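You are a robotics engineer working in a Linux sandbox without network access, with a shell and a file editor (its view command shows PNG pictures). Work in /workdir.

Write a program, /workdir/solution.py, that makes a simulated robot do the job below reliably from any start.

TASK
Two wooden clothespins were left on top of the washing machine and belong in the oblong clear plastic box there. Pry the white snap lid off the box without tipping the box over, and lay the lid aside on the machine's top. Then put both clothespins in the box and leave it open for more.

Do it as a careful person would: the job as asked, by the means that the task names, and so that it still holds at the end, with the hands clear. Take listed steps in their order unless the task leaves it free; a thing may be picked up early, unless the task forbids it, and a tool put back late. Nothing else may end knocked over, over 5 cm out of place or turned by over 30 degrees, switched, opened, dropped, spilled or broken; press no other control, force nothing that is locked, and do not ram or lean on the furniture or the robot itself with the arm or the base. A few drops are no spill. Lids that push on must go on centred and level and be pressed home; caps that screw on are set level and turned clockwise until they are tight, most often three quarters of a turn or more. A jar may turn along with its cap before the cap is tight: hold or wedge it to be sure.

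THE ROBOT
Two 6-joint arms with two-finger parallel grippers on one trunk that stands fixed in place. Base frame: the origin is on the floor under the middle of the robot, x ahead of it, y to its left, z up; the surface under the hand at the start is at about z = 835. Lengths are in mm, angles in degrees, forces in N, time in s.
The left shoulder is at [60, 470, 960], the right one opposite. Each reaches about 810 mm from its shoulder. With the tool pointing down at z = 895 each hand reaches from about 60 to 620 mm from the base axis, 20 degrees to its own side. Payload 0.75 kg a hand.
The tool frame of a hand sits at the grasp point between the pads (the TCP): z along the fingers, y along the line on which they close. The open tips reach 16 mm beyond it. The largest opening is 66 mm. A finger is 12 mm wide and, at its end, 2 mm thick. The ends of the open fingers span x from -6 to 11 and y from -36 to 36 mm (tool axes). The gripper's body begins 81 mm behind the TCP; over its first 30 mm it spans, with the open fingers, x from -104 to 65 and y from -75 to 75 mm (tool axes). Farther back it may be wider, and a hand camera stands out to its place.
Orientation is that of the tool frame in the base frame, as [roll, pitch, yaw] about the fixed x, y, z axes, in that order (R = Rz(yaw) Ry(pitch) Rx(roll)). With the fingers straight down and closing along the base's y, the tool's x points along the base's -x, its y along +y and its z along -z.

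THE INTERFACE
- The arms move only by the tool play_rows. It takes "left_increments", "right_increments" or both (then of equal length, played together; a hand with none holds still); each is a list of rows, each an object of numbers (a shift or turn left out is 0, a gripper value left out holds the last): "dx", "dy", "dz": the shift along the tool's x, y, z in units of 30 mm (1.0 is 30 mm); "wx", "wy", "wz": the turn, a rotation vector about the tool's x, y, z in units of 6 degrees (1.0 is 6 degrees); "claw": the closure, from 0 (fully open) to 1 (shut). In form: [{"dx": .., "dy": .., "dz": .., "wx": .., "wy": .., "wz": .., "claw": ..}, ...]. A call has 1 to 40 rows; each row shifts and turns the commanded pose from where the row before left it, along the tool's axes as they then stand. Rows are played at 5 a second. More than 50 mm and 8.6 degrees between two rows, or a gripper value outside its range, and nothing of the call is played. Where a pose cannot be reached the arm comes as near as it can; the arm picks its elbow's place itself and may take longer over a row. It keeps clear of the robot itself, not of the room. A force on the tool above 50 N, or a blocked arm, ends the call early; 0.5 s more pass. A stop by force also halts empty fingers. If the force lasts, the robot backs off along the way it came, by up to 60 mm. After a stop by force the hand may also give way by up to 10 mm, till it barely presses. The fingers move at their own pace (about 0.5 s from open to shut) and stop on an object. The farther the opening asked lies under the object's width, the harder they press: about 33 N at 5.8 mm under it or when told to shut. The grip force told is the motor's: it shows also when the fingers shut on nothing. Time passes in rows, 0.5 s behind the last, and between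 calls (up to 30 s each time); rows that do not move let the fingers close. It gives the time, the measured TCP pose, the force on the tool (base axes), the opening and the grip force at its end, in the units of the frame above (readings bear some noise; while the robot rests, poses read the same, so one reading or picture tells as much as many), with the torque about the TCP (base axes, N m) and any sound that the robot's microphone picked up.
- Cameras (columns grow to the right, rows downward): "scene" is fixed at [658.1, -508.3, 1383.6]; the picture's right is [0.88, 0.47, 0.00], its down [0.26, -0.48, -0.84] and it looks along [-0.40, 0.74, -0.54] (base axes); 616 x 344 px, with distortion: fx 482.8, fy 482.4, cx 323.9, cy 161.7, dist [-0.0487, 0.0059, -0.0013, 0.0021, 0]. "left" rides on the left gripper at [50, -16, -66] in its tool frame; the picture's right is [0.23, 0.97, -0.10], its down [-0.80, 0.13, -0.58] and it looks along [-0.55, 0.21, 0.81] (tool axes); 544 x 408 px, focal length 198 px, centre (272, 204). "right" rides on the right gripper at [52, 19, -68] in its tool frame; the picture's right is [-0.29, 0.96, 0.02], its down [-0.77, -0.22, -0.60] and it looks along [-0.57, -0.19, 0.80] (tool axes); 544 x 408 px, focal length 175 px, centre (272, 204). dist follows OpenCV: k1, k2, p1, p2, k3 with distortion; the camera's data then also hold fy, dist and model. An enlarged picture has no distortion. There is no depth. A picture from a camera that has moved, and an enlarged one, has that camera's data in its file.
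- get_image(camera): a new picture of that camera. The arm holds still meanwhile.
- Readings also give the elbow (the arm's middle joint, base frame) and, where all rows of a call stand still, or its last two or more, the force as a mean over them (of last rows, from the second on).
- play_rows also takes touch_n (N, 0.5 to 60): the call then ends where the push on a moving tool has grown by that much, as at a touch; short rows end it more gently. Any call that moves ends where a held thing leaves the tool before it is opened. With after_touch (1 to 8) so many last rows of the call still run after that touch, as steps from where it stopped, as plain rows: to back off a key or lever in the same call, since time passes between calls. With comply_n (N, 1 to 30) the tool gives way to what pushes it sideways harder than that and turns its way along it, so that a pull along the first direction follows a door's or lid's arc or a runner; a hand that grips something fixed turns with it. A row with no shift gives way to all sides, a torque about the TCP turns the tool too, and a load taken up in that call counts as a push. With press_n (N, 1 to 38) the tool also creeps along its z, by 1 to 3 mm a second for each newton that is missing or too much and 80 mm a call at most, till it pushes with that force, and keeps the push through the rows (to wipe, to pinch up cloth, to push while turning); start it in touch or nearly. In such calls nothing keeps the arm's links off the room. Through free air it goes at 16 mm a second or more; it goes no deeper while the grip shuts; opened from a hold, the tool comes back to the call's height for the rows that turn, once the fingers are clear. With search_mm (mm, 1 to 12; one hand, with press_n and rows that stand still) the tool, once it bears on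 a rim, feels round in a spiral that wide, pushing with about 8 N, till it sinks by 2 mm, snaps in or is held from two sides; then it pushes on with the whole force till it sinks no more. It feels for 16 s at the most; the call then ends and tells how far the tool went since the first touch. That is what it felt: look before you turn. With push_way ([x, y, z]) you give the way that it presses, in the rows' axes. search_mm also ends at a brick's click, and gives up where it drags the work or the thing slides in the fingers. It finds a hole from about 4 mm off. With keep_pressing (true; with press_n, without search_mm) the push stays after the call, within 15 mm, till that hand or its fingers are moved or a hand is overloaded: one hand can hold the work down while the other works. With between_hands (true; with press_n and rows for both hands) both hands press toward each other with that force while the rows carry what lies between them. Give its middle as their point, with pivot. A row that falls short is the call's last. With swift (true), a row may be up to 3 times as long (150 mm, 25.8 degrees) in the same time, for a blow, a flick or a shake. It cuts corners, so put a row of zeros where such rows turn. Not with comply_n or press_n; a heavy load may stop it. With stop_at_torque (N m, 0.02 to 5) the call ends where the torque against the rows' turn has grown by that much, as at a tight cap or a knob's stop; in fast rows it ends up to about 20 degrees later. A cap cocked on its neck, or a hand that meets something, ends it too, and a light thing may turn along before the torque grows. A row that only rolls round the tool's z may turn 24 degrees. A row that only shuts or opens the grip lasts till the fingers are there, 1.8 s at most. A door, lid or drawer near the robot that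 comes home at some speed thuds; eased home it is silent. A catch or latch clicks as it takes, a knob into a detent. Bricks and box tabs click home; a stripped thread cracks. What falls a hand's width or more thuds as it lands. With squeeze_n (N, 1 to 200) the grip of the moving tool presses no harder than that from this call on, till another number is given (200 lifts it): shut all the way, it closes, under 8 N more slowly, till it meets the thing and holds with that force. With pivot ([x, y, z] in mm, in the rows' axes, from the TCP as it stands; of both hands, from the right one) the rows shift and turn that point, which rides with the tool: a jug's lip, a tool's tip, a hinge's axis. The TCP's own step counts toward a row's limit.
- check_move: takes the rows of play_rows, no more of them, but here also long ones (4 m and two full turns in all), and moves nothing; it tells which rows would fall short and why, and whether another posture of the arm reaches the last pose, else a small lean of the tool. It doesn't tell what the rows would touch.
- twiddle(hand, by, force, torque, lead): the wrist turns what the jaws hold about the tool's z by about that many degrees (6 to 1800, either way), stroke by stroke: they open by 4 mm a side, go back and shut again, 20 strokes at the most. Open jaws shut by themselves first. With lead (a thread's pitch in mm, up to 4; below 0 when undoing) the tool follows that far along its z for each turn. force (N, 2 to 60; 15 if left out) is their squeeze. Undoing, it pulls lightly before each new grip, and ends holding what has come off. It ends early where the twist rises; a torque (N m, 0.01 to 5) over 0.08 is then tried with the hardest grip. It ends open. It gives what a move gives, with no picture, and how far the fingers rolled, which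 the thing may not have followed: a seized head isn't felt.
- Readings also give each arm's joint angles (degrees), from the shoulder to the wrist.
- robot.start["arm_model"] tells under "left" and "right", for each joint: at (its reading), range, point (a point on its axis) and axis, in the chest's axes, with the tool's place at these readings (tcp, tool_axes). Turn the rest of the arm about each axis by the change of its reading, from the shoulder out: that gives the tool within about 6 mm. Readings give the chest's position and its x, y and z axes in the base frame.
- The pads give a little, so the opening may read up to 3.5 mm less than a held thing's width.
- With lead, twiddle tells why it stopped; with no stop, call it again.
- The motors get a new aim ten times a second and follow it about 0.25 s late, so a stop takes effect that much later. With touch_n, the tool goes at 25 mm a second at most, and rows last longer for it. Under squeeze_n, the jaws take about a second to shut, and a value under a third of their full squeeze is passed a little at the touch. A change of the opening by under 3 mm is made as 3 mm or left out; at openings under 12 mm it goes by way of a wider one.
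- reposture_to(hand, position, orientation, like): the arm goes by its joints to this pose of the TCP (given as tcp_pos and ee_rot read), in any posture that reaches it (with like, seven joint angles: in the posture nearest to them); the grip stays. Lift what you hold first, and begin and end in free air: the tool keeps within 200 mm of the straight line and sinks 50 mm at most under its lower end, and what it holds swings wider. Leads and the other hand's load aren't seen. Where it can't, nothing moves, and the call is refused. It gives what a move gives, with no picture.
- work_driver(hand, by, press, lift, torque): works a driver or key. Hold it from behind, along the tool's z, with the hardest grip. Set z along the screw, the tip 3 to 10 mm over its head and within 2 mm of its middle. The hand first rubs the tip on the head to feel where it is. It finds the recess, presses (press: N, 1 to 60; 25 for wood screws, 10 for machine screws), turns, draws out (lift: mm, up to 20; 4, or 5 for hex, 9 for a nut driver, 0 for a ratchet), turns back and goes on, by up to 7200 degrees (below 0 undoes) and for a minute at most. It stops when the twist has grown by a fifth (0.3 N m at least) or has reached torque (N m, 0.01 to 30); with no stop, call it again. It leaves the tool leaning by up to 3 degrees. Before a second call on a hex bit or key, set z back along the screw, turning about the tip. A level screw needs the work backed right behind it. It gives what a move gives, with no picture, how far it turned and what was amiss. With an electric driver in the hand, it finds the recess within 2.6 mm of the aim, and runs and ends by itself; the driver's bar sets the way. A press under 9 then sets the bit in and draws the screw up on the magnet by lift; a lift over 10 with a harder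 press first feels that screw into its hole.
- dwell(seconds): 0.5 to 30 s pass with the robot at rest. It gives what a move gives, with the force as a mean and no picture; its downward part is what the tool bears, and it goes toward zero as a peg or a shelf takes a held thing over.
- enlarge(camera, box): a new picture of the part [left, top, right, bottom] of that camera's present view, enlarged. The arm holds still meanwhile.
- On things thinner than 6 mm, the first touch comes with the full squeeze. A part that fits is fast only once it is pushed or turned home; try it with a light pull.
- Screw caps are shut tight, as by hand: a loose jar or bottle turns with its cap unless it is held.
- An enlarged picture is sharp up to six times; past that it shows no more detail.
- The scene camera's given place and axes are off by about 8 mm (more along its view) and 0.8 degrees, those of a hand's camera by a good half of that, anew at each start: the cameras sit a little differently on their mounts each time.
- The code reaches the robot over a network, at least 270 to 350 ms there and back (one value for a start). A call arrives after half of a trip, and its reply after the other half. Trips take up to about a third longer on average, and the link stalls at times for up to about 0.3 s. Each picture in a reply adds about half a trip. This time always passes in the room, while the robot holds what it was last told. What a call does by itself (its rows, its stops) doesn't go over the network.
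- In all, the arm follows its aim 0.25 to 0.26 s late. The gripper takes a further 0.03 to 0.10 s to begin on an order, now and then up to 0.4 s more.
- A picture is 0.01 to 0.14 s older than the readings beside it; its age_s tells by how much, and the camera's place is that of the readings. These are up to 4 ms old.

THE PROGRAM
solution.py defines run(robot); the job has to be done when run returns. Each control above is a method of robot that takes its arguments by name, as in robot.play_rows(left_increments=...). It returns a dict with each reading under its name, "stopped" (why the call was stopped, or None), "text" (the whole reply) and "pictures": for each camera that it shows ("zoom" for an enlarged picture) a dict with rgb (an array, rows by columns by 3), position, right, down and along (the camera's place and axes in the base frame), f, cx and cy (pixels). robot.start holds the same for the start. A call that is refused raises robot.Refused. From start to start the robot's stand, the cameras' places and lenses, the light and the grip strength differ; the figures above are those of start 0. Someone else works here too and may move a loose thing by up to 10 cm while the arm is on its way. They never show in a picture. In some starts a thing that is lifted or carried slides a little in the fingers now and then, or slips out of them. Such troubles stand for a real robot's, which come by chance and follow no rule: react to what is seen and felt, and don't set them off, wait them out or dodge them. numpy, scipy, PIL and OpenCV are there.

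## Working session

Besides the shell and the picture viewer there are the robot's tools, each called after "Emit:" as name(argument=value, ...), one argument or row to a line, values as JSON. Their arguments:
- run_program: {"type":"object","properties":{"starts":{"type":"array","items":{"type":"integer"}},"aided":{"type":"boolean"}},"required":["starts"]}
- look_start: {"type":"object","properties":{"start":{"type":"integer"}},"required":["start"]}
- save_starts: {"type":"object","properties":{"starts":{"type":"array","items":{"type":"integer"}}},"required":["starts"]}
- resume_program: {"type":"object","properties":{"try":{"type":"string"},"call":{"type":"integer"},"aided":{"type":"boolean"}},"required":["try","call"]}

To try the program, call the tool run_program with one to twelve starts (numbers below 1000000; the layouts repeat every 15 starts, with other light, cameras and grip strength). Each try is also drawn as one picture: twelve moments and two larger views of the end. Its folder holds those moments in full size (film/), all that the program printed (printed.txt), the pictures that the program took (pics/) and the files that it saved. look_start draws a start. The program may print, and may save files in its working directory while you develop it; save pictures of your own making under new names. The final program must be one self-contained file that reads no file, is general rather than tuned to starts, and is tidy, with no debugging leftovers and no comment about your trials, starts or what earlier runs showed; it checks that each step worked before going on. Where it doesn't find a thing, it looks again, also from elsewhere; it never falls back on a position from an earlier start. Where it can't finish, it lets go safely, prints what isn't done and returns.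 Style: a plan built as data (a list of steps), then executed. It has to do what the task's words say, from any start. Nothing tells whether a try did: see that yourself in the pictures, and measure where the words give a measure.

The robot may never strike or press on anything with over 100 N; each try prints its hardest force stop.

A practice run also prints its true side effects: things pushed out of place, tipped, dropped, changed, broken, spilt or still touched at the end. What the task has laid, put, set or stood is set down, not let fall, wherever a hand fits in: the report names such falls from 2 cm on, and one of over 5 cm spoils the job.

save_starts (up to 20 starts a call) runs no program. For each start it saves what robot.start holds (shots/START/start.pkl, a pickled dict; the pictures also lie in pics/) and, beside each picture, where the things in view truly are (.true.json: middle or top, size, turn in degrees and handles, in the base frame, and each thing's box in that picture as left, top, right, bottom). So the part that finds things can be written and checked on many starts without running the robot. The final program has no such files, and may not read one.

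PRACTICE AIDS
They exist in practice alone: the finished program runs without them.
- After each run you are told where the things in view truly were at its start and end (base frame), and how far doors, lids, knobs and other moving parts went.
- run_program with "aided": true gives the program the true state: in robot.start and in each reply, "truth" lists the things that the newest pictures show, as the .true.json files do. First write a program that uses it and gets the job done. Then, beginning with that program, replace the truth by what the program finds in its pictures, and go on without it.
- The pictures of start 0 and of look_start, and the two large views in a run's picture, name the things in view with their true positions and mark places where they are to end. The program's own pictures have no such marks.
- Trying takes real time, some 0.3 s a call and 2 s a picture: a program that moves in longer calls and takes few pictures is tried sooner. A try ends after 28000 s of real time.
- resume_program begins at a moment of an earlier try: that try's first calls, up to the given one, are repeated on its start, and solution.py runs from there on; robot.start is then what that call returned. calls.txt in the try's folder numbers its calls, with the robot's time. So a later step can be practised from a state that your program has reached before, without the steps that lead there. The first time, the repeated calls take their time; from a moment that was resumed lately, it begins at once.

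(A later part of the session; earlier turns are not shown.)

```bash
cd /workdir; cat src/f_job.py
```

```text
# ---------------------------------------------------------------- the job

WORK_AREA = level_pose([450, -30, 845], 90), Doubt(200, 25, 35, 0.7)
PARKED = {"left": tool_pose([230, 250, 1060], 0, 90), "right": tool_pose([230, -250, 1060], 0, 90)}
LEVER_TIP = np.array([8.2, 33.0, 16.0])         # the corner of the lower finger that pries
STROKES = [("roll", 8), ("roll", 12), ("pitch", 12), ("roll", 16), ("pitch", 17), ("roll", 20), ("pitch", 21)]
HOLD_HEIGHT = 36.0
LIFTED = (8.0, 32.0, 35.0)                      # the hand that has lifted the lid: back, up, dip
PIN_GAP, LEANING_PIN_GAP = 40.0, 30.0
LIGHT_TOUCH, FIRM_TOUCH = 15.0, 19.0            # N, as read with the joints' friction
PAD_GIVE = 1.7


class Job:
    """The steps of the job and what they have found out."""

    def __init__(self, robot):
        self.rig = Rig(robot)
        self.left, self.right = self.arms = self.rig.arms
        self.scene = Camera(self.rig, "scene")
        self.eye = {arm: Camera(self.rig, arm.side, arm) for arm in self.arms}
        self.scale = 1.0                # of the things, against their shapes
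        self.box = self.overview = self.lid = self.lid_slope = self.spot = self.pin = self.grip = None
        self.seen = {}                  # the box as each hand sees it
        self.table = {}                 # the height at which each hand reads the machine's top
        self.sizes = []
        self.other_pins, self.failed_grips = [], []
        self.tried = []                 # places where a hand has gone for a pin
        self.put_back = {}              # for a hand that carries something: its way to set that down
        self.lid_is_aside = self.pin_leans = False
        self.stowed = 0                 # pins in the box
        self.wood_in_box = 0.0          # in units of what one pin shows

    # ------------------------------------------------------------ shared moves and looks

    def shape(self, shape):
        return scaled(shape, self.scale)

    def hold(self, back=0.0, up=0.0, dip=39.0):
        """The right hand at the lid's right tab, in the box's frame."""
        return tool_pose([-76 * self.scale - back, 0, HOLD_HEIGHT * self.scale + up], 0, dip)

    def lever(self, back=0.0, up=0.0, dip=17.0, yaw=12.0):
        """The left hand with its lower finger under the lid's left tab, in the box's frame."""
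        return tool_pose([72 * self.scale + back, 3, 31.5 * self.scale + up], 180 + yaw, dip, -90, LEVER_TIP)

    def raised(self, pose, height):
        """The pose with the fingertips at least so high over the machine."""
        return pose.shifted(UP * max(self.box.p[2] + height - pose.at(TIP)[2], 0.0))

    def is_parked(self, arm):
        return np.linalg.norm(arm.pose.p - PARKED[arm.side].p) < 25

    def park(self, *arms):
        """Draw the hands out and up, and take them to their own sides."""
        ways = {}
        for arm in itertools.filterfalse(self.is_parked, arms or self.arms):
            pose, ways[arm] = arm.pose, [PARKED[arm.side]]
            if self.box and pose.p[2] < self.box.p[2] + 140:
                if pose.R[2, 2] > -0.7:
                    pose = pose.shifted(-35 * unit(pose.R[:, 2] * (1, 1, 0)))
                ways[arm] = [pose, self.raised(pose, 140), PARKED[arm.side]]
        if ways:
            self.rig.move(ways)

    def open_wide(self, arm):
        if arm.gap < FULL_GAP - 3:
            self.rig.grip(arm, FULL_GAP)

    def release(self, arm):
        """Open a little and ease off again: fingers that press outward on the box's rim
        would take the box along. If the rim stops them early, try higher up."""
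        wanted = arm.gap + 9
        for _ in range(3):
            opened = self.rig.grip(arm, wanted)
            self.rig.grip(arm, opened - 4)
            if opened > wanted - 2:
                break
            self.rig.move({arm: arm.goal.shifted(UP * 8)}, step=5, free=False)
        self.put_back.pop(arm, None)

    def let_go(self):
        """Set down what the hands carry, open them and take them clear."""
        for arm in self.arms:
            arm.push = np.zeros(3)
        for arm in self.arms * 2:
            way = self.put_back.pop(arm, None)
            with suppress(Setback):
                if way and arm.gap > 6:
                    self.rig.move({arm: way}, step=8, free=False)
            with suppress(Setback):
                if arm.gap > 35:
                    self.open_wide(arm)
                elif arm.gripping:
                    self.release(arm)
        for arm in self.arms * 2:
            with suppress(Setback):
                self.park(arm)

    def cameras(self):
        """The scene camera, then the hands' cameras from several places over the machine."""
        self.park()
        yield self.scene
        for x, y in ((360, 70), (420, 170)):
            for arm, other in (self.arms, self.arms[::-1]):
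                self.park(other)
                self.rig.move({arm: tool_pose([x, y * arm.sign, 1040], 0, 85)})
                self.open_wide(arm)
                yield self.eye[arm]

    def sight(self, arm, shape, guess, doubt, tries=100, prepare=None, least=0.4):
        sighting = self.eye[arm].find(shape, guess, doubt, tries, prepare)
        if sighting.match < least:
            raise Setback(f"the {arm.side} hand's camera does not see it where it was")
        return sighting

    # ------------------------------------------------------------ the lid

    @property
    def lid_is_loose(self):
        sounds = re.findall("pop|snap", " ".join(self.rig.heard))
        return sounds[-1:] == ["pop"]

    def prepare_hands(self):
        for arm, eye in self.eye.items():
            self.open_wide(arm)
            if not eye.calibrated:
                eye.calibrate()

    def find_box(self):
        for camera in itertools.chain([self.scene], self.cameras()):
            sighting = camera.find(self.shape(SHUT_BOX), *WORK_AREA, tries=700)
            if sighting.match > GOOD_MATCH:
                self.box, self.overview = levelled(sighting.pose), sighting
                return
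        raise Setback("no camera shows the box")

    def choose_spot(self):
        """A free place for the lid, close by on the right hand's side; in the box's frame."""
        view, box = self.overview.view, self.overview.pose
        foot = grid(np.arange(-105, 100, 5), np.arange(-65, 66, 5))

        def cost(spot):
            taken = view.sample(1 - view.pale, box.at(foot + spot), unseen=0.1).mean()
            slack = self.right.chain.slack(self.box @ self.hold(up=-35).shifted(spot))
            return 4000 * taken + 5 * max(20 - slack, 0) + np.linalg.norm(spot - (-60, -100, 0))

        behind = [(x, -122, 0) for x in range(-160, 1, 20)]
        beside = [(-190, y, 0) for y in range(-100, 1, 20)]
        in_front = [(x, 122, 0) for x in range(-120, 1, 40)]
        self.spot = min(np.array(behind + beside + in_front, float), key=cost)

    def close_in(self):
        """Bring the hands up to the box's ends; the way they go gives the size of what they see."""
        left, right, shape = self.left, self.right, self.shape(SHUT_BOX)
        self.rig.move({right: self.box @ self.hold(85, 115), left: self.box @ self.lever(85, 90, 21, 0)})
        self.prepare_hands()
        far = {arm: self.sight(arm, shape, self.box, Doubt(35, 35, 8, 5), 200) for arm in self.arms}
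        if np.linalg.norm(far[left].pose.p - far[right].pose.p) > 65:
            raise Setback("the hands see the box in different places")
        self.rig.move({right: far[right].pose @ self.hold(32, 6), left: far[left].pose @ self.lever(35, 8, 21, 0)},
                      step=15)
        near = {arm: self.sight(arm, shape, far[arm].pose, Doubt(15, 15, 1.5, 1)) for arm in self.arms}
        self.sizes = []
        for arm in self.arms:
            way = near[arm].view.camera.p - far[arm].view.camera.p
            tabs = [sighting.pose.at([arm.sign * TAB_FACE, 0, 50]) for sighting in (far[arm], near[arm])]
            self.sizes.append(self.scale * np.linalg.norm(way) / np.linalg.norm(way - (tabs[1] - tabs[0])))
        before, self.scale = self.scale, np.median([*self.sizes, self.scale])
        for arm, sighting in near.items():
            eye = sighting.view.camera.p
            self.seen[arm] = Pose(eye + (sighting.pose.p - eye) * self.scale / before, sighting.pose.R)
            self.table.setdefault(arm, self.seen[arm].at([100 * arm.sign, 0, 0])[2])
        ends = [box.at([100 * arm.sign, 0, 0]) for arm, box in self.seen.items()]
        self.box = Pose(np.mean(ends, axis=0), self.box.R)

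    def check_tab_held(self):
        if abs(self.right.gap + PAD_GIVE - TAB_WIDTH * self.scale) > 5.5:
            raise Setback("the fingers do not hold the tab")

    def take_tab(self, lid):
        self.rig.move({self.right: [lid @ self.hold(15), lid @ self.hold()]}, step=5, free=False)
        self.rig.grip(self.right, 0)
        self.check_tab_held()

    def hold_box(self):
        self.take_tab(self.seen[self.right])
        self.scale = np.median([*self.sizes, (self.right.gap + PAD_GIVE) / TAB_WIDTH])
        self.seen[self.right] = self.right.goal @ self.hold().inverse()

    def pry(self):
        """Lever under the left tab, harder each time, while the right hand pushes back."""
        left, right, move = self.left, self.right, self.rig.move
        steady, box = right.goal, self.seen[left]
        for stroke, force in STROKES:
            if self.lid_is_loose:
                return
            move({left: box @ self.lever(30, 5)}, step=12)
            box = self.seen[left] = self.sight(left, self.shape(SHUT_BOX), box, Doubt(15, 10, 5, 3)).pose
            dip = 15 if stroke == "roll" else 11
            hooked, seated = box @ self.lever(3, 15, dip), box @ self.lever(-1, 13, dip)
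            move({left: [box @ self.lever(18, 1), box @ self.lever(3, 1)]}, step=5, free=False)
            move({left: hooked}, step=3, free=False)
            left.push, right.push = -force * self.box.R[:, 0], force * self.box.R[:, 0]
            move({left: seated, right: steady}, step=4, free=False)
            if not self.lid_is_loose:
                rolled = seated.turned(-22 * box.R[:, 0], seated.at(LEVER_TIP))
                move({left: rolled if stroke == "roll" else box @ self.lever(-1, 13, dip + 14)}, step=8, free=False)
            left.push = right.push = np.zeros(3)
            move({left: [hooked, box @ self.lever(4, 1), box @ self.lever(30, 1)], right: steady}, step=8, free=False)
            self.check_tab_held()
        if not self.lid_is_loose:
            print("The lid was not heard to pop; a short lift will tell whether it is loose.")

    def find_lid(self):
        """A lid that has slipped may lie on the box, lie on the machine or lean between the two."""
        shape, middle = self.shape(LID), np.array([0, 0, RIM])
        level = level_pose(self.spot / 2 - UP * 20, 0)
        guesses = [self.box @ level.turned([roll, 0, 0], level.at(middle)) for roll in (0, -38 * np.sign(self.spot[1]))]
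        for camera in self.cameras():
            rough = max((camera.find(shape, guess, Doubt(100, 35, 30, 10), 2500) for guess in guesses),
                        key=lambda sighting: sighting.match)
            sighting = camera.find(shape, rough.pose, Doubt(15, 20, 5, 15), 400)
            if min(rough.match + 0.1, sighting.match) > SURE_MATCH:
                return sighting.pose
        raise Setback("no camera shows the lid")

    def retake_lid(self):
        """If the right hand has lost the lid, take it again, unless it has come to lie on the machine."""
        left, right = self.arms
        if right.gripping:
            return
        lid = self.lid = self.find_lid()
        if self.lid_lies_flat:
            self.check_lid_aside()
            return
        self.rig.move({left: self.seen[left] @ self.lever(85, 90, 21, 0), right: lid @ self.hold(85, 115)})
        self.prepare_hands()
        lid = self.sight(right, self.shape(LID), lid, Doubt(30, 25, 8, 10), 400).pose
        self.rig.move({right: lid @ self.hold(32, 10)}, step=15)
        self.take_tab(self.sight(right, self.shape(LID), lid, Doubt(15, 15, 2, 2)).pose)

    def lift_lid(self):
        """Raise the far end first, so that the fingertips come out from under the box's rim.
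        If the box comes along, set it down and take the tab less deeply."""
        left, right, box = self.left, self.right, self.seen[self.left]
        tipped = self.hold().turned([0, -9, 0], np.array([-76, 0, 42]) * self.scale)
        for _ in range(3 if self.lid_is_loose else 1):
            lid = right.goal @ self.hold().inverse()
            way = [lid @ pose for pose in (self.hold(), tipped, tipped.shifted([-6, 0, 12]), self.hold(*LIFTED))]
            self.put_back[right] = way[::-1]
            self.rig.move({right: way[1:], left: box @ self.lever(70, 35)}, step=5, free=False)
            self.check_tab_held()
            view = self.eye[left].look(box.at(block((-85, 85, 50, 0), (-85, 85, 50, 140))), margin=10)
            if self.box_stands(view, box):
                self.lid, self.lid_slope = lid, self.slope_of_lid(view, box @ self.seen[right].inverse() @ lid)
                return
            self.rig.move({right: self.put_back.pop(right)}, step=5, free=False)
            self.rig.grip(right, right.gap + 10)
            self.rig.move({right: lid @ self.hold(3.5, 1)}, step=5, free=False)
            self.rig.grip(right, 0)
            self.check_tab_held()
        self.rig.heard, self.lid = [], None
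        raise Setback("the box does not stay behind")

    def box_stands(self, view, box):
        """Whether the foot of the box's left end is still seen down on the machine."""
        body, match = locate(view, self.shape(BOX_FOOT), box.shifted(UP * 12), Doubt(15, 22, 5, 6), 250)
        eye, foot = box.local([view.camera.p, body.at([70, 0, 0])])
        height = eye[2] + (foot[2] - eye[2]) * (70 - eye[0]) / (foot[0] - eye[0])
        return match > 0.3 and height < 18

    def slope_of_lid(self, view, seat):
        """How steeply the lid, lifted from that seat, rises from the hand that holds it."""
        tab = np.array([-TAB_FACE, 0, 45]) * self.scale
        guess = seat @ Pose(tab + (-LIFTED[0], 0, LIFTED[1]), turn([0, -10, 0]))
        lid, match = locate(view, moved(self.shape(LID), -tab), guess, Doubt(8, 6, 5, 14), 250)
        return np.degrees(np.arcsin(lid.R[:, 0] @ seat.R[:, 2])) if match > 0.35 else 12.0

    def lay_lid_aside(self):
        """Carry the lid to its place and set it down, far end first."""
        right, spot = self.right, self.box.R @ self.spot * self.scale
        box, dip = self.seen[right].shifted(spot), np.clip(39 + self.lid_slope, 42, 65)
        down = box @ self.hold(0, -HOLD_HEIGHT * self.scale - 3, dip)
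        above = self.raised(box @ self.hold(*LIFTED), right.goal.at(TIP)[2] - self.box.p[2])
        self.put_back[right] = [above, down]
        self.rig.move({right: [self.raised(right.goal, above.at(TIP)[2] - self.box.p[2]), above]}, step=12)
        self.check_tab_held()
        self.rig.move({right: down}, step=6, free=False)
        self.check_tab_held()
        self.rig.grip(right, FULL_GAP)
        del self.put_back[right]
        self.rig.move({right: box @ self.hold(30, -15, dip + 4)}, step=10, free=False)
        self.lid = self.box.shifted(spot - UP * TAB_FOOT * self.scale)

    def find_open_box(self):
        def hide_others(view):
            view.hide_wood()
            if lid.match > SURE_MATCH:
                view.hide(self.lid.at(LID_POINTS * self.scale))

        for camera in self.cameras():
            tilt = 4 if camera.arm else 1
            lid = camera.search(self.shape(LID), self.lid, Doubt(35, 20, 15, tilt))
            self.lid = lid.pose if lid.match > SURE_MATCH else self.lid
            box = camera.search(self.shape(OPEN_BOX), self.box, Doubt(35, 20, 10, tilt), hide_others)
            if box.match > GOOD_MATCH:
                self.box = levelled(box.pose)
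                return
        raise Setback("no camera shows the open box")

    @property
    def lid_lies_flat(self):
        return self.lid.at([0, 0, TAB_FOOT * self.scale])[2] < self.box.p[2] + 22 and self.lid.R[2, 2] > 0.97

    def check_lid_aside(self):
        self.find_open_box()
        self.lid_is_aside = self.lid_lies_flat
        if not self.lid_is_aside:
            raise Setback("the lid does not lie flat on the machine")

    # ------------------------------------------------------------ the pins

    def loose_pins(self, camera):
        """The pins that a camera sees outside the box, surest first."""
        middle = self.box.at([60, -60, PIN_RADIUS])
        view, found = camera.look(middle + ring(440, 560, 100, 0)), []
        for pin, match in spot_pins(view, middle, 290):
            distance = np.linalg.norm(pin.p - self.box.p)
            inside = np.all(np.abs(self.box.local(pin.p)[:2]) < (75, 45))
            merit = match - 0.003 * max(distance - 260, 0) - 3 * max(0.6 - gleam(view, pin), 0)
            if merit > 0.42 and not inside:
                found.append((merit, pin))
        return [pin for _, pin in sorted(found, key=lambda entry: -entry[0])]

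    def tries_at(self, pin):
        return sum(np.linalg.norm(pin.p - place) < 30 for place in self.tried)

    def find_pin(self):
        """The nearer pin goes first, unless a hand has gone for it twice in vain.
        One that has slipped from the fingers may already be in the box."""
        def rank(pin):
            return self.tries_at(pin) // 2

        for camera in self.cameras():
            pins = sorted(self.loose_pins(camera), key=rank)[:2]
            if pins:
                self.pin, *self.other_pins = sorted(pins, key=lambda pin: (rank(pin), pin.p[0]))
                self.tried.append(self.pin.p)
                return
            if camera.arm and self.tried and self.wood_seen(camera, self.box) > 1.2:
                self.stowed = 2
                return
        raise Setback("no camera shows a clothespin outside the box")

    @property
    def obstacles(self):
        return np.vstack([self.box.at(RIM_POINTS * self.scale), self.lid.at(LID_POINTS * self.scale),
                          *(pin.at(PIN_POINTS) for pin in self.other_pins)])

    def choose_grip(self):
        """A grip that has failed at this place counts as worse."""
        def cost(grip):
            picking = grip.pick(facing_away(self.pin, grip.arm), self.obstacles).cost
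            placing = grip.place(self.box, self.scale).cost if picking < np.inf else 0
            return picking + placing + 5 * self.failed_grips.count((grip.arm, grip.dip))

        again = self.grip and self.tries_at(self.pin) > 1
        self.failed_grips = [*self.failed_grips, (self.grip.arm, self.grip.dip)] if again else []
        grips = [Grip(*values) for values in itertools.product(self.arms, (88, 80, 72, 64, 57, 52, 48, 44), (30, 16))]
        self.grip = min(grips, key=cost)
        if cost(self.grip) == np.inf:
            raise Setback("neither hand reaches it")
        self.pin = facing_away(self.pin, self.grip.arm)

    def sight_pin(self, guess, reach):
        """The pin as the hand over it sees it."""
        view = self.eye[self.grip.arm].look(guess.at(PIN_POINTS), margin=reach + 15)
        found = [(match + abs(pin.R[:, 0] @ guess.R[:, 0]), pin) for pin, match in spot_pins(view, guess.p, reach)]
        merit, pin = max(found, key=lambda entry: entry[0], default=(0, None))
        if merit > 1.3:
            pin, length = trace_pin(view, pin if pin.R[:, 0] @ guess.R[:, 0] > 0 else pin.turned(UP * 180, pin.p))
            if 45 < length < 180:
                return pin
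        raise Setback("the hand's camera does not see it where it was")

    def touch_down(self, arm, tool):
        """Lower the fingertips until something stops them. Gives how far above the pose that is.
        Friction reads like a light touch, so each new try at a pin asks for a firmer one."""
        touch = min(8 + 4 * self.tries_at(self.pin), FIRM_TOUCH)
        reached = arm.pose.p[2] - tool.p[2]
        for height in range(24, -55, -6):
            self.rig.move({arm: tool.shifted(UP * height)}, step=6, free=False)
            before, reached = reached, arm.pose.p[2] - tool.p[2]
            if arm.force[2] > (touch if before - reached < 2 else FIRM_TOUCH) or reached - height > 26:
                self.rig.ease(arm, tool.shifted(UP * (height + 0.6 * max(arm.force[2] - LIGHT_TOUCH, 0))))
                return reached
        raise Setback("the fingertips do not meet the machine's top")

    def straddle_pin(self):
        """Set the fingertips down on both sides of the pin. The camera places it well only
        if its height is known, so it looks again if they land higher or lower than foreseen."""
        arm, move = self.grip.arm, self.rig.move
        self.park(*(other for other in self.arms if other is not arm))
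        pin = self.pin.shifted(UP * (self.table[arm] + PIN_RADIUS - self.pin.p[2]))
        hover = pin @ self.grip.pick(self.pin, self.obstacles).tool.shifted([self.grip.dip - 88, 0, 90])
        move({arm: [hover.shifted(UP * 45), hover]})
        self.open_wide(arm)
        pin = self.sight_pin(pin, 55)
        tool = self.grip.pick(pin, self.obstacles + pin.p - self.pin.p).tool
        if tool is None:
            raise Setback("the hand does not reach it")
        for _ in range(4):
            move({arm: pin @ tool.shifted([-8, 0, 43])}, step=12, free=False)
            self.open_wide(arm)
            aimed, pin = pin, self.sight_pin(pin, 35)
            if np.linalg.norm(pin.p - aimed.p) < 22:
                self.rig.grip(arm, PIN_GAP if abs(tool.R[2, 1]) < 0.3 else LEANING_PIN_GAP)
                miss = self.touch_down(arm, pin @ tool) + 2
                pin = pin.shifted(UP * miss)
                if -5 < miss < 8:
                    self.pin, self.put_back[arm] = pin, [pin @ tool.shifted(UP * height) for height in (120, -3)]
                    return
        raise Setback("the fingertips do not land where they should")

    def check_pin_held(self):
        if not 5 < self.grip.arm.gap < 18:
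            raise Setback("the fingers do not hold the clothespin")

    def overhang(self):
        """How far the held pin stands out behind the fingertips."""
        arm, offset = self.grip.arm, self.grip.offset
        pin = arm.pose @ self.grip.tool.inverse()
        behind = pin.at(grid(-offset - np.arange(80), np.arange(-7, 8)))
        view = self.eye[arm].look(behind[7], margin=15)
        length = np.argmin([*(view.sample(view.wood, behind, unseen=1.0).sum(0) > 3), False])
        return length - overlap(view, pin, -offset - length)

    def pick_pin(self):
        """The grip is checked just off the machine, whose white top then lies behind the pin."""
        arm = self.grip.arm
        above, down = self.put_back[arm]
        self.rig.grip(arm, 0)
        self.check_pin_held()
        self.rig.move({arm: down.shifted(UP * 20)}, step=10, free=False)
        self.check_pin_held()
        overhang = self.overhang()
        if overhang > PIN_LENGTH / 2:
            raise Setback("the fingers hold it by the wrong end")
        self.grip = replace(self.grip, offset=np.clip(PIN_LENGTH / 2 - overhang, 0, self.grip.offset + 12))
        self.rig.move({arm: above}, step=12)
        self.check_pin_held()

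    def over_box(self, box, tool, height):
        """The tool's pose so much higher, shifted along the box till its camera has the near end well in view."""
        arm, tool = self.grip.arm, tool.shifted(UP * height)
        eye, ray = (tool @ self.eye[arm].mount).p, tool.R[:, 2]
        aim = eye[0] + ray[0] / ray[2] * (RIM * self.scale - eye[2])
        return box @ tool.shifted([(55 + height / 3) * arm.sign - aim, 0, 0])

    def place_in(self, box):
        """The tool's pose, in the box's frame, for letting go of the pin."""
        tool = self.grip.place(box, self.scale).tool or self.grip.place(self.box, self.scale).tool
        if tool is None:
            raise Setback("the hand does not reach into the box")
        return tool

    def carry_pin(self):
        """Take the pin over the box, until the hand's camera twice sees the box in one place."""
        arm = self.grip.arm
        level = (self.table[arm] + self.pin.p[2] - PIN_RADIUS) / 2 - 4
        box, height, doubt = self.box.shifted(UP * (level - self.box.p[2])), 145, Doubt(45, 12, 8, 6)
        for _ in range(5):
            self.rig.move({arm: self.over_box(box, self.place_in(box), height)}, step=14)
            self.check_pin_held()
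            sighting = self.sight(arm, self.shape(BOX_FROM_ABOVE), box, doubt, 900, View.hide_wood, least=0.33)
            strayed, box = np.linalg.norm(sighting.pose.p - box.p), sighting.pose
            end_in_view = sighting.view.pixels(box.at([72 * arm.sign, 0, RIM]))[1] > 0
            if height < 100 and end_in_view and strayed < 15:
                self.seen[arm] = box
                return
            height, doubt = 85, Doubt(20, 10, 4, 4)
        raise Setback("the hand's camera does not show where the box is")

    def stow_pin(self):
        """Come down a little from behind, so that the pin's far end passes well inside the rim."""
        arm, move = self.grip.arm, self.rig.move
        box, self.put_back[arm] = self.seen[arm], []
        tool = self.place_in(box)
        behind = 12 * arm.sign - (tool @ self.grip.tool.inverse()).p[0]
        move({arm: [box @ tool.shifted([behind, 0, 62]), box @ tool.shifted(UP * -2)]}, step=6, free=False)
        self.leave_box(tool)

    def leave_box(self, tool):
        """Let go, rise, and see whether wood reaches all the way up the box's far wall."""
        arm, box = self.grip.arm, self.seen[self.grip.arm]
        self.release(arm)
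        self.rig.move({arm: [box @ tool.shifted(UP * 55), self.over_box(box, tool, 110)]}, step=10, free=False)
        self.open_wide(arm)
        wall = box.at(grid(np.arange(34, RIM), np.arange(-30, 31), -70 * arm.sign)[..., ::-1] * self.scale)
        view = self.eye[arm].look(wall.reshape(-1, 3)[::50], margin=20)
        self.pin_leans = view.sample(view.wood, wall).sum(0).min() > 4

    def draw_pin_in(self):
        """Take a leaning pin a little ahead of where it was let go, and draw it back off the rim."""
        arm, box, move = self.grip.arm, self.seen[self.grip.arm], self.rig.move
        tool = self.place_in(box)
        ahead = box @ tool.shifted([-22 * arm.sign, 0, 0])
        move({arm: [self.over_box(box, tool, 110), ahead.shifted(UP * 62)]}, step=14)
        self.rig.grip(arm, 21)
        move({arm: ahead}, step=6, free=False)
        self.rig.grip(arm, 0)
        move({arm: box @ tool.shifted([10 * arm.sign, 0, 5])}, step=6, free=False)
        self.leave_box(tool)
        if self.pin_leans:
            raise Setback("it still leans there")

    def wood_seen(self, camera, box):
        """How much wood a camera over the box sees in it, in units of one pin."""
        floor = box.at(grid(np.arange(-74, 75), np.arange(-38, 39), FLOOR + PIN_RADIUS) * self.scale)
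        view = camera.look(floor.reshape(-1, 3)[::50], margin=25)
        return view.sample(view.wood, floor).sum() / (PIN_LENGTH * 2 * PIN_RADIUS)

    def check_pin_in_box(self):
        """One pin may hide the other; then it has to do that none is left outside."""
        arm = self.grip.arm
        wood = self.wood_seen(self.eye[arm], self.seen[arm])
        if wood < 0.4:
            raise Setback("the box shows no wood")
        if wood < self.wood_in_box + 0.3 and self.loose_pins(next(self.cameras())):
            raise Setback("the box shows no more wood than before")
        self.wood_in_box, self.stowed = wood, self.stowed + 1
```

```bash
cd /workdir; cat src/b_vision.py src/c_shapes.py src/d_camera.py
```

```text
# ---------------------------------------------------------------- pictures

class View:
    """An undistorted picture and the camera that took it."""
    DIRECTIONS = 16

    def __init__(self, picture):
        self.rgb = np.asarray(picture["rgb"], np.float32)
        self.size = np.array(self.rgb.shape[1::-1])
        self.camera = Pose(np.array(picture["position"], float),
                           np.column_stack([picture[axis] for axis in ("right", "down", "along")]))
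        self.focal = picture["f"]
        self.centre = np.array([picture["cx"], picture["cy"]]) - 0.5
        self.hidden = np.ones(self.rgb.shape[:2], np.uint8)
        self.hidden[3:-3, 3:-3] = 0

    def pixels(self, points):
        local = self.camera.local(points)
        return local[..., :2] / np.maximum(local[..., 2:], 1.0) * self.focal + self.centre

    def rays(self, pixels):
        flat = (np.asarray(pixels, float) - self.centre) / self.focal
        return unit(np.concatenate([flat, np.ones_like(flat[..., :1])], -1)) @ self.camera.R.T

    def read(self, image, pixels):
        place = np.clip(np.round(pixels), 0, self.size - 1).astype(int)
        return image[place[..., 1], place[..., 0]]

    def sample(self, image, points, unseen=0.0):
        """The values of an image at a grid of points."""
        image = np.where(self.hidden, unseen, image).astype(np.float32)
        return cv2.remap(image, self.pixels(points).astype(np.float32), None, cv2.INTER_LINEAR, borderValue=unseen)

    def hide(self, points):
        """Note that a convex thing with these corners blocks the view."""
        hull = cv2.convexHull(np.round(self.pixels(points)).astype(np.int32))
        cv2.polylines(cv2.fillConvexPoly(self.hidden, hull, 1), [hull], True, 1, 7)

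    def hide_wood(self):
        self.hidden |= cv2.dilate((self.wood > 0.5).astype(np.uint8), np.ones((9, 9), np.uint8))

    def scale_at(self, point):
        """Pixels per mm."""
        return self.focal / max(self.camera.local(point)[2], 1.0)

    @cached_property
    def colours(self):
        """The picture, in units of the white of the machine's top."""
        rgb = cv2.GaussianBlur(self.rgb, (0, 0), 1.0)
        palest = rgb.min(2) >= np.percentile(rgb.min(2), 70)
        return rgb / (np.median(rgb[palest], axis=0) + 1)

    @cached_property
    def wood(self):
        """0 to 1: whether a pixel has the colour of wood."""
        red, green, blue = self.colours.transpose(2, 0, 1)
        warmth, redness = (red - blue) / (red + blue + 0.1), (red - green) / (red + green + 0.1)
        brown = np.minimum((warmth - 0.12) / 0.14, (redness - 0.04) / 0.05)
        return np.clip(brown, 0, 1) * (green - blue > 0.2 * (red - blue))

    @cached_property
    def pale(self):
        """0 to 1: whether a pixel has the colour of the machine's top, lit or shaded."""
        least, most = self.colours.min(2), self.colours.max(2)
        return ((least > 0.12) & (least > 0.45 * most)) * (1 - self.wood)

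    @cached_property
    def slopes(self):
        """The slope of the brightness along columns and rows, in units of the picture's grain."""
        light = np.log(cv2.GaussianBlur(self.rgb.mean(2), (0, 0), 1.0) + 25)
        slopes = np.stack(np.gradient(light)[::-1], -1)
        grain = np.median(np.linalg.norm(slopes, axis=-1)[light > np.median(light)])
        return slopes / (2 * grain + 0.002)

    @cached_property
    def edge_maps(self):
        """For each direction, 0 to 1: whether the picture gets brighter that way within 2 pixels."""
        steep = np.linalg.norm(self.slopes, axis=-1)
        clear = steep ** 2 / (steep ** 2 + 1.5)
        maps = []
        for yaw in np.arange(self.DIRECTIONS) * 360 / self.DIRECTIONS:
            facing = np.maximum(self.slopes @ heading(yaw)[:2].astype(np.float32), 0) / (steep + 1e-6)
            maps.append(cv2.dilate(clear * facing ** 16, np.ones((5, 5), np.uint8))[::2, ::2])
        maps = np.array(maps)
        return np.maximum(maps - cv2.blur(maps.mean(0), (5, 5)), 0)


# ---------------------------------------------------------------- fitting shapes to edges

@dataclass(frozen=True)
class Part:
    """A convex part of a shape, given by points on it. A shape lists its parts front to back."""
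    points: np.ndarray
    weight: float = 1.0
    dark: bool = False                  # darker than what surrounds it
    opaque: bool = True
    facing: np.ndarray = None           # a face that is seen only from this side


@dataclass(frozen=True)
class Doubt:
    """How far a pose may be from a guess."""
    level: float
    height: float
    yaw: float
    tilt: float

    @property
    def sizes(self):
        return np.array([self.level, self.level, self.height, self.tilt, self.tilt, self.yaw])


@dataclass(frozen=True)
class Outline:
    points: np.ndarray                  # in the base frame
    pixels: np.ndarray
    normals: np.ndarray                 # outward, in the picture
    weights: np.ndarray
    dark: np.ndarray
    seen: float                         # the share of it that the picture shows


def outline(view, shape, pose, spacing=5.0):
    """Points along the edges that a shape at that pose shows in the view."""
    eye, covers, columns = pose.local(view.camera.p), [], []
    for part in shape:
        if part.facing is not None and unit(eye - part.points.mean(0)) @ part.facing < 0.15:
            continue
        points = pose.at(part.points)
        hull = cv2.convexHull(view.pixels(points).astype(np.float32), returnPoints=False)[:, 0]
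        points = points[np.r_[hull, hull[0]]]
        corners = view.pixels(points)
        sides = np.diff(corners, axis=0)
        outward = unit(sides[:, ::-1] * (1, -1))
        way = np.r_[0, np.cumsum(np.minimum(np.linalg.norm(sides, axis=1), 600))]
        marks = np.arange(spacing / 2, way[-1], spacing)
        samples = np.column_stack([np.interp(marks, way, axis) for axis in points.T])
        pixels = view.pixels(samples)
        keep = np.ones(len(marks), bool)
        for normals, offsets in covers:
            keep &= (pixels @ normals.T - offsets).max(1) > 2
        if part.opaque:
            covers.append((outward, (outward * corners[:-1]).sum(1)))
        columns.append((samples[keep], pixels[keep], outward[np.searchsorted(way, marks) - 1][keep],
                        np.full(keep.sum(), part.weight), np.full(keep.sum(), part.dark)))
    columns = [np.concatenate(column) for column in zip(*columns)]
    seen = view.read(view.hidden, columns[1]) == 0
    return Outline(*(column[seen] for column in columns), seen.sum() / max(len(seen), 1))


def edges_near(view, line, reach):
    """For each point of an outline: how far out the nearest edge lies, and how clear it is."""
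    steps = np.arange(-reach - 0.5, reach + 0.6, 0.5)
    along = line.normals[:, ::-1] * (1, -1)
    places = line.pixels[:, None] + line.normals[:, None] * steps[:, None]
    slopes = sum(cv2.remap(view.slopes, (places + along[:, None] * aside).astype(np.float32), None,
                           cv2.INTER_LINEAR) for aside in (-2, 0, 2)) / 3
    rise = np.einsum("nkc,nc->nk", slopes, line.normals)
    rise = np.where(line.dark[:, None], np.maximum(rise, 0), np.abs(rise))
    square = (rise / (np.linalg.norm(slopes, axis=-1) + 1e-6))[:, 1:-1] ** 8
    before, peak, after = rise[:, :-2], rise[:, 1:-1], rise[:, 2:]
    clear = peak ** 2 / (peak ** 2 + 1) * square * (peak >= before) * (peak > after)
    offsets = steps[1:-1] + 0.25 * (after - before) / np.maximum(2 * peak - before - after, 1e-6)
    best = np.arange(len(clear)), np.argmax(clear * (1 - 0.5 * (steps[1:-1] / reach) ** 2), axis=1)
    return np.clip(offsets[best], -reach, reach), clear[best]


def nudged(pose, change):
    return Pose(pose.p + change[:3], turn(change[3:]) @ pose.R)


def refine(view, shape, pose, guess, doubt, reaches=(8, 6, 5, 4, 3, 3, 2, 2)):
    """Draw the outline onto the edges near it. Gives the pose and the share of it that has edges."""
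    for reach in reaches:
        line = outline(view, shape, pose)
        if len(line.points) < 10:
            return pose, 0.0
        offsets, clear = edges_near(view, line, reach)
        local = view.camera.local(line.points)
        slant = np.einsum("nc,nc->n", line.normals, local[:, :2] / local[:, 2:])
        shifts = np.c_[line.normals, -slant] * view.focal / local[:, 2:] @ view.camera.R.T
        jacobian = np.c_[shifts, np.radians(np.cross(line.points - pose.p, shifts))]
        strayed = np.r_[pose.p - guess.p, turn_vector(pose.R @ guess.R.T)]
        hold, change = 6 / doubt.sizes ** 2, np.zeros(6)
        for _ in range(3):
            trust = line.weights * clear / (1 + ((offsets - jacobian @ change) / (0.4 * reach)) ** 2) ** 2
            change = np.linalg.solve(jacobian.T * trust @ jacobian + np.diag(hold),
                                     jacobian.T * trust @ offsets - hold * strayed)
        pose = nudged(pose, change)
    match = clear * np.exp(-((offsets - jacobian @ change) / 1.5) ** 2)
    return pose, float(np.average(match, weights=line.weights))


def slide(view, shape, pose, distance):
    """Slide the outline over the picture by up to that many mm. Gives the best match and its shift."""
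    line = outline(view, shape, pose, spacing=8.0)
    if len(line.points) < 10:
        return 0.0, np.zeros(2)
    maps, count = view.edge_maps, View.DIRECTIONS
    reach = int(min(distance * view.scale_at(pose.p) / 2, 60)) + 1
    ways = np.round(np.arctan2(line.normals[:, 1], line.normals[:, 0]) / (2 * np.pi) * count).astype(int)
    total = np.zeros((2 * reach + 1, 2 * reach + 1), np.float32)
    for (x, y), way, weight, dark in zip(np.round(line.pixels / 2).astype(int) - reach, ways,
                                         line.weights, line.dark):
        window = maps[:, max(y, 0):y + len(total), max(x, 0):x + len(total)]
        match = window[way] if dark else np.maximum(window[way], window[way - count // 2])
        total[max(-y, 0):, max(-x, 0):][:match.shape[0], :match.shape[1]] += weight * match
    _, best, _, place = cv2.minMaxLoc(cv2.blur(total, (3, 3)))
    return best / line.weights.sum() * np.sqrt(line.seen), (np.array(place) - reach) * 2.0


def slid(view, shape, pose, doubt):
    """The pose, moved to where its outline matches best when slid over the picture, and the match."""
    match, shift = slide(view, shape, pose, min(doubt.level, 60))
    ray = view.rays(view.pixels(pose.p) + shift)
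    ease = ray / doubt.sizes[:3] ** 2
    return Pose(view.camera.p + ray * ((pose.p - view.camera.p) @ ease) / (ray @ ease), pose.R), match


def locate(view, shape, guess, doubt, tries=100):
    """The pose near the guess at which the shape fits the picture best, and how well (0 to 1).
    Poses are drawn at random, then ever closer around the best of them."""
    def drawn(pose, count, spread):
        changes = np.vstack([np.zeros(6), chance.uniform(-1, 1, (count, 6)) * spread.sizes])
        return [slid(view, shape, nudged(pose, change), spread) for change in changes]

    def merit(fit):
        beyond = np.maximum(np.abs(fit[0].p - guess.p) / doubt.sizes[:3] - 1, 0)
        return fit[1] / (1 + 0.3 * beyond @ beyond)

    def best(fits, count=1):
        return [pose for pose, _ in sorted(fits, key=merit, reverse=True)[:count]]

    def refined(poses):
        fits = [refine(view, shape, pose, guess, doubt) for pose in poses]
        return best((pose, match * np.sqrt(outline(view, shape, pose).seen)) for pose, match in fits)[0]

    chance = np.random.default_rng(0)
    rough = drawn(guess, tries, doubt)
    for keep, part in ((30, 0.3), (15, 0.2), (10, 0.1)):
        closer = Doubt(*np.multiply(astuple(doubt), part))
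        rough = [max(drawn(pose, 8, closer), key=merit) for pose in best(rough, keep)]
    found = refined(best(rough, 10))
    for _ in range(3):
        found = refined([found, *best(drawn(found, 10, Doubt(*np.minimum(astuple(doubt), (6, 6, 3, 3)))), 7)])
    return refine(view, shape, found, guess, doubt, reaches=(3, 2, 2))


# ---------------------------------------------------------------- the things

def ring(length, width, radius, height):
    """A level rectangle with round corners."""
    angles = np.radians(np.add.outer([0, 90, 180, 270], np.linspace(0, 90, 6)))
    corners = np.array([[1, 1], [-1, 1], [-1, -1], [1, -1]]) * (length / 2 - radius, width / 2 - radius)
    flat = corners[:, None] + radius * np.stack([np.cos(angles), np.sin(angles)], -1)
    return np.c_[flat.reshape(-1, 2), np.full(24, height)]


def moved(shape, by):
    return [replace(part, points=part.points + by) for part in shape]


def scaled(shape, scale):
    return [replace(part, points=part.points * scale) for part in shape]


# The box's frame: x along it, toward the robot's left, and z up from the middle of its foot.
TAB_FACE, TAB_FOOT, TAB_TOP, TAB_WIDTH = 81.3, 40.0, 60.4, 47.2
FLOOR, RIM = 4.0, 58.0
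TABS = [Part(np.array([[end * TAB_FACE, side * TAB_WIDTH / 2, z] for side in (1, -1) for z in (TAB_FOOT, TAB_TOP)]),
             weight=2.0, dark=True, facing=np.array([end, 0.0, 0.0])) for end in (1, -1)]
LID = TABS + [Part(np.vstack([ring(162.5, 93, 28.3, 49), ring(162.5, 93, 28.3, 63.2), ring(148.5, 79, 21.3, 65)]))]
FLANGE = np.vstack([ring(155, 86, 24.6, 52.6), ring(155, 86, 24.6, RIM)])
BODY = np.vstack([ring(134.5, 63.5, 18, 0), ring(141, 70, 21.3, 4.6), ring(146.3, 78, 21.6, 53)])
SHUT_BOX = LID + [Part(BODY, weight=0.7)]
OPEN_BOX = [Part(FLANGE, opaque=False), Part(BODY, weight=0.7, opaque=False)]
BOX_FROM_ABOVE = OPEN_BOX + [Part(ring(129.4, 60.4, 17, 6), weight=0.6)]
BOX_FOOT = [Part(FLANGE, weight=0.1, dark=True), Part(BODY, dark=True)]

# A pin's frame: x along it and z up, from its middle.
PIN_LENGTH, PIN_RADIUS = 100.0, 6.5

FINGER = np.array([[-1.4, -0.2, 16], [8.2, -0.2, 16], [8.2, 1.3, 16], [-31.8, 8, -70], [21.5, 30.5, -50]])


def fingers(gap):
    """The fingers as their own camera sees them, in the tool frame."""
    return [Part((FINGER + (0, gap / 2, 0)) * (1, side, 1), dark=True) for side in (1, -1)]


def spot_pins(view, middle, reach, cell=2.0):
    """Wooden bars of a pin's size on the level of middle and within reach of it: (pose, match), best first."""
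    steps = np.arange(-reach - 70, reach + 70, cell)
    places = middle + grid(steps, steps)
    wood, clutter = view.sample(view.wood, places), view.sample(1 - view.pale, places, unseen=0.4)
    near = np.stack(np.meshgrid(*[np.arange(-70, 70.1, cell)] * 2), -1)
    yaws, matches = np.arange(0, 180, 5), []
    for yaw in yaws:
        along, across = np.abs(near @ heading(yaw)[:2]), near @ heading(yaw + 90)[:2]
        bar = (along < PIN_LENGTH / 2) * np.clip(PIN_RADIUS + 1 - np.abs(across), 0, 3)
        flank = (along < 68) & (across > 0) & (across < 26) & ((along > 60) | (across > 14))
        beside = [cv2.filter2D(clutter, -1, side / flank.sum()) for side in (flank, flank[::-1, ::-1])]
        matches.append(cv2.filter2D(wood, -1, bar / bar.sum()) - 1.5 * np.maximum(*beside))
    best = np.max(matches, axis=0) * (np.abs(places - middle).max(-1) <= reach)
    found = []
    while best.max() > 0.3:
        place = np.unravel_index(best.argmax(), best.shape)
        pose = level_pose(places[place], yaws[np.argmax([match[place] for match in matches])])
        found.append((pose, float(best[place])))
        best[(np.abs(pose.local(places)) < (85, 22, 1)).all(-1)] = 0
    return found


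def gleam(view, pin):
    """How bright a bar's lit side is against its surroundings; that tells wood from a brown shadow."""
    red = view.sample(view.colours[..., 0], pin.at(grid(np.arange(-45, 46), np.arange(-25, 26))))
    return np.percentile(red[20:31], 85) / (np.percentile(red, 65) + 0.01)


def overlap(view, pin, end):
    """How much too far out a slanting view shows the end of a pin that seems to lie at that x."""
    eye = pin.local(view.camera.p)
    return 0.7 * PIN_RADIUS * abs(eye[0] - end) / eye[2]


def trace_pin(view, pin):
    """The pose, set onto the middle line and the rear end of the wood under it, and that wood's length."""
    xs, ys = np.arange(-95, 96), np.arange(-14, 15)
    for _ in range(3):
        wood = view.sample(view.wood, pin.at(grid(xs, ys)))
        widths = wood.sum(0)
        pieces, _ = ndimage.label(ndimage.binary_closing(widths > 4, iterations=2))
        piece = pieces == 1 + np.bincount(pieces[np.abs(xs) < 40], minlength=2)[1:].argmax()
        if piece.sum() < 20:
            break
        middles = (ys @ wood / np.maximum(widths, 1))[piece]
        usual = np.abs(widths[piece] - np.median(widths[piece])) < 4
        slope, aside = np.polyfit(xs[piece], middles, 1, w=usual + 0.1)
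        rear, front = xs[piece][[0, -1]]
        ahead = rear + overlap(view, pin, rear) + PIN_LENGTH / 2
        if view.read(view.hidden, view.pixels(pin.at([rear - 3, aside + slope * rear, 0]))):
            ahead = min(ahead, front - PIN_LENGTH / 2)
        pin = pin @ level_pose([ahead, aside + slope * ahead, 0], np.degrees(np.arctan(slope)))
    return pin, int(piece.sum())


GOOD_MATCH, SURE_MATCH = 0.45, 0.65


class Camera:
    """One of the robot's cameras; arm is the one that it rides on, if any."""

    def __init__(self, rig, name, arm=None):
        self.robot, self.name, self.arm = rig.robot, name, arm
        self.wide = View(rig.start["pictures"][name])
        self.mount = arm.pose.inverse() @ self.wide.camera if arm else None
        self.error = Pose(np.zeros(3), np.eye(3))       # its true place, in the frame of its given one
        self.calibrated = False

    def look(self, points, margin=0.0, hide_fingers=True):
        """An enlarged picture that takes in the points and so many mm around them."""
        if self.arm:
            self.wide.camera = self.arm.pose @ self.mount @ self.error
        size = self.wide.size
        around = np.vstack([points + margin * way for way in np.vstack([np.eye(3), -np.eye(3)])])
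        pixels = np.clip(self.wide.pixels(around), 0, size)
        half = size / 2 * np.clip((np.ptp(pixels, axis=0) / size).max(), 0.25, 1.0)
        middle = np.clip((pixels.min(0) + pixels.max(0)) / 2, half, size - half)
        box = [int(round(value)) for value in (*(middle - half), *(middle + half))]
        view = View(self.robot.enlarge(camera=self.name, box=box)["pictures"]["zoom"])
        if self.arm:
            tool = view.camera @ self.mount.inverse()
            view.camera = view.camera @ self.error
            for finger in fingers(self.arm.gap) if hide_fingers else []:
                view.hide(tool.at(finger.points))
        return view

    def find(self, shape, guess, doubt, tries=100, prepare=None):
        """Look for a shape near the guess; prepare may hide parts of the picture first."""
        points = guess.at(np.vstack([part.points for part in shape]))
        view = self.look(points, margin=min(doubt.level + 5, 120))
        if prepare:
            prepare(view)
        pose, match = locate(view, shape, guess, doubt, tries)
        near = np.all(np.abs(pose.p - guess.p) < doubt.sizes[:3] + 20)
        return Sighting(pose, near * match * min(outline(view, shape, pose).seen / 0.45, 1.0), view)

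    def search(self, shape, guess, doubt, prepare=None):
        """Look for a shape near the guess and, failing that, as far off as someone may have put it."""
        sighting = self.find(shape, guess, doubt, 200, prepare)
        if sighting.match < GOOD_MATCH + 0.1:
            afar = self.find(shape, guess, replace(doubt, level=130, yaw=45), 900, prepare)
            return max(sighting, afar, key=lambda found: found.match)
        return sighting

    def calibrate(self):
        """Find the camera's true place on its hand from where it sees the fingers."""
        self.error = Pose(np.zeros(3), np.eye(3))
        shape = fingers(self.arm.gap)
        tips = self.arm.pose.at([finger.points[0] for finger in shape])
        view = self.look(tips, margin=30, hide_fingers=False)
        tool = view.camera @ self.mount.inverse()
        seen, match = locate(view, shape, tool, Doubt(12, 12, 0.7, 0.7))
        self.calibrated = match > 0.6
        if self.calibrated:
            self.error = view.camera.inverse() @ tool @ seen.inverse() @ view.camera


@dataclass(frozen=True)
class Sighting:
    pose: Pose
    match: float
    view: View
```

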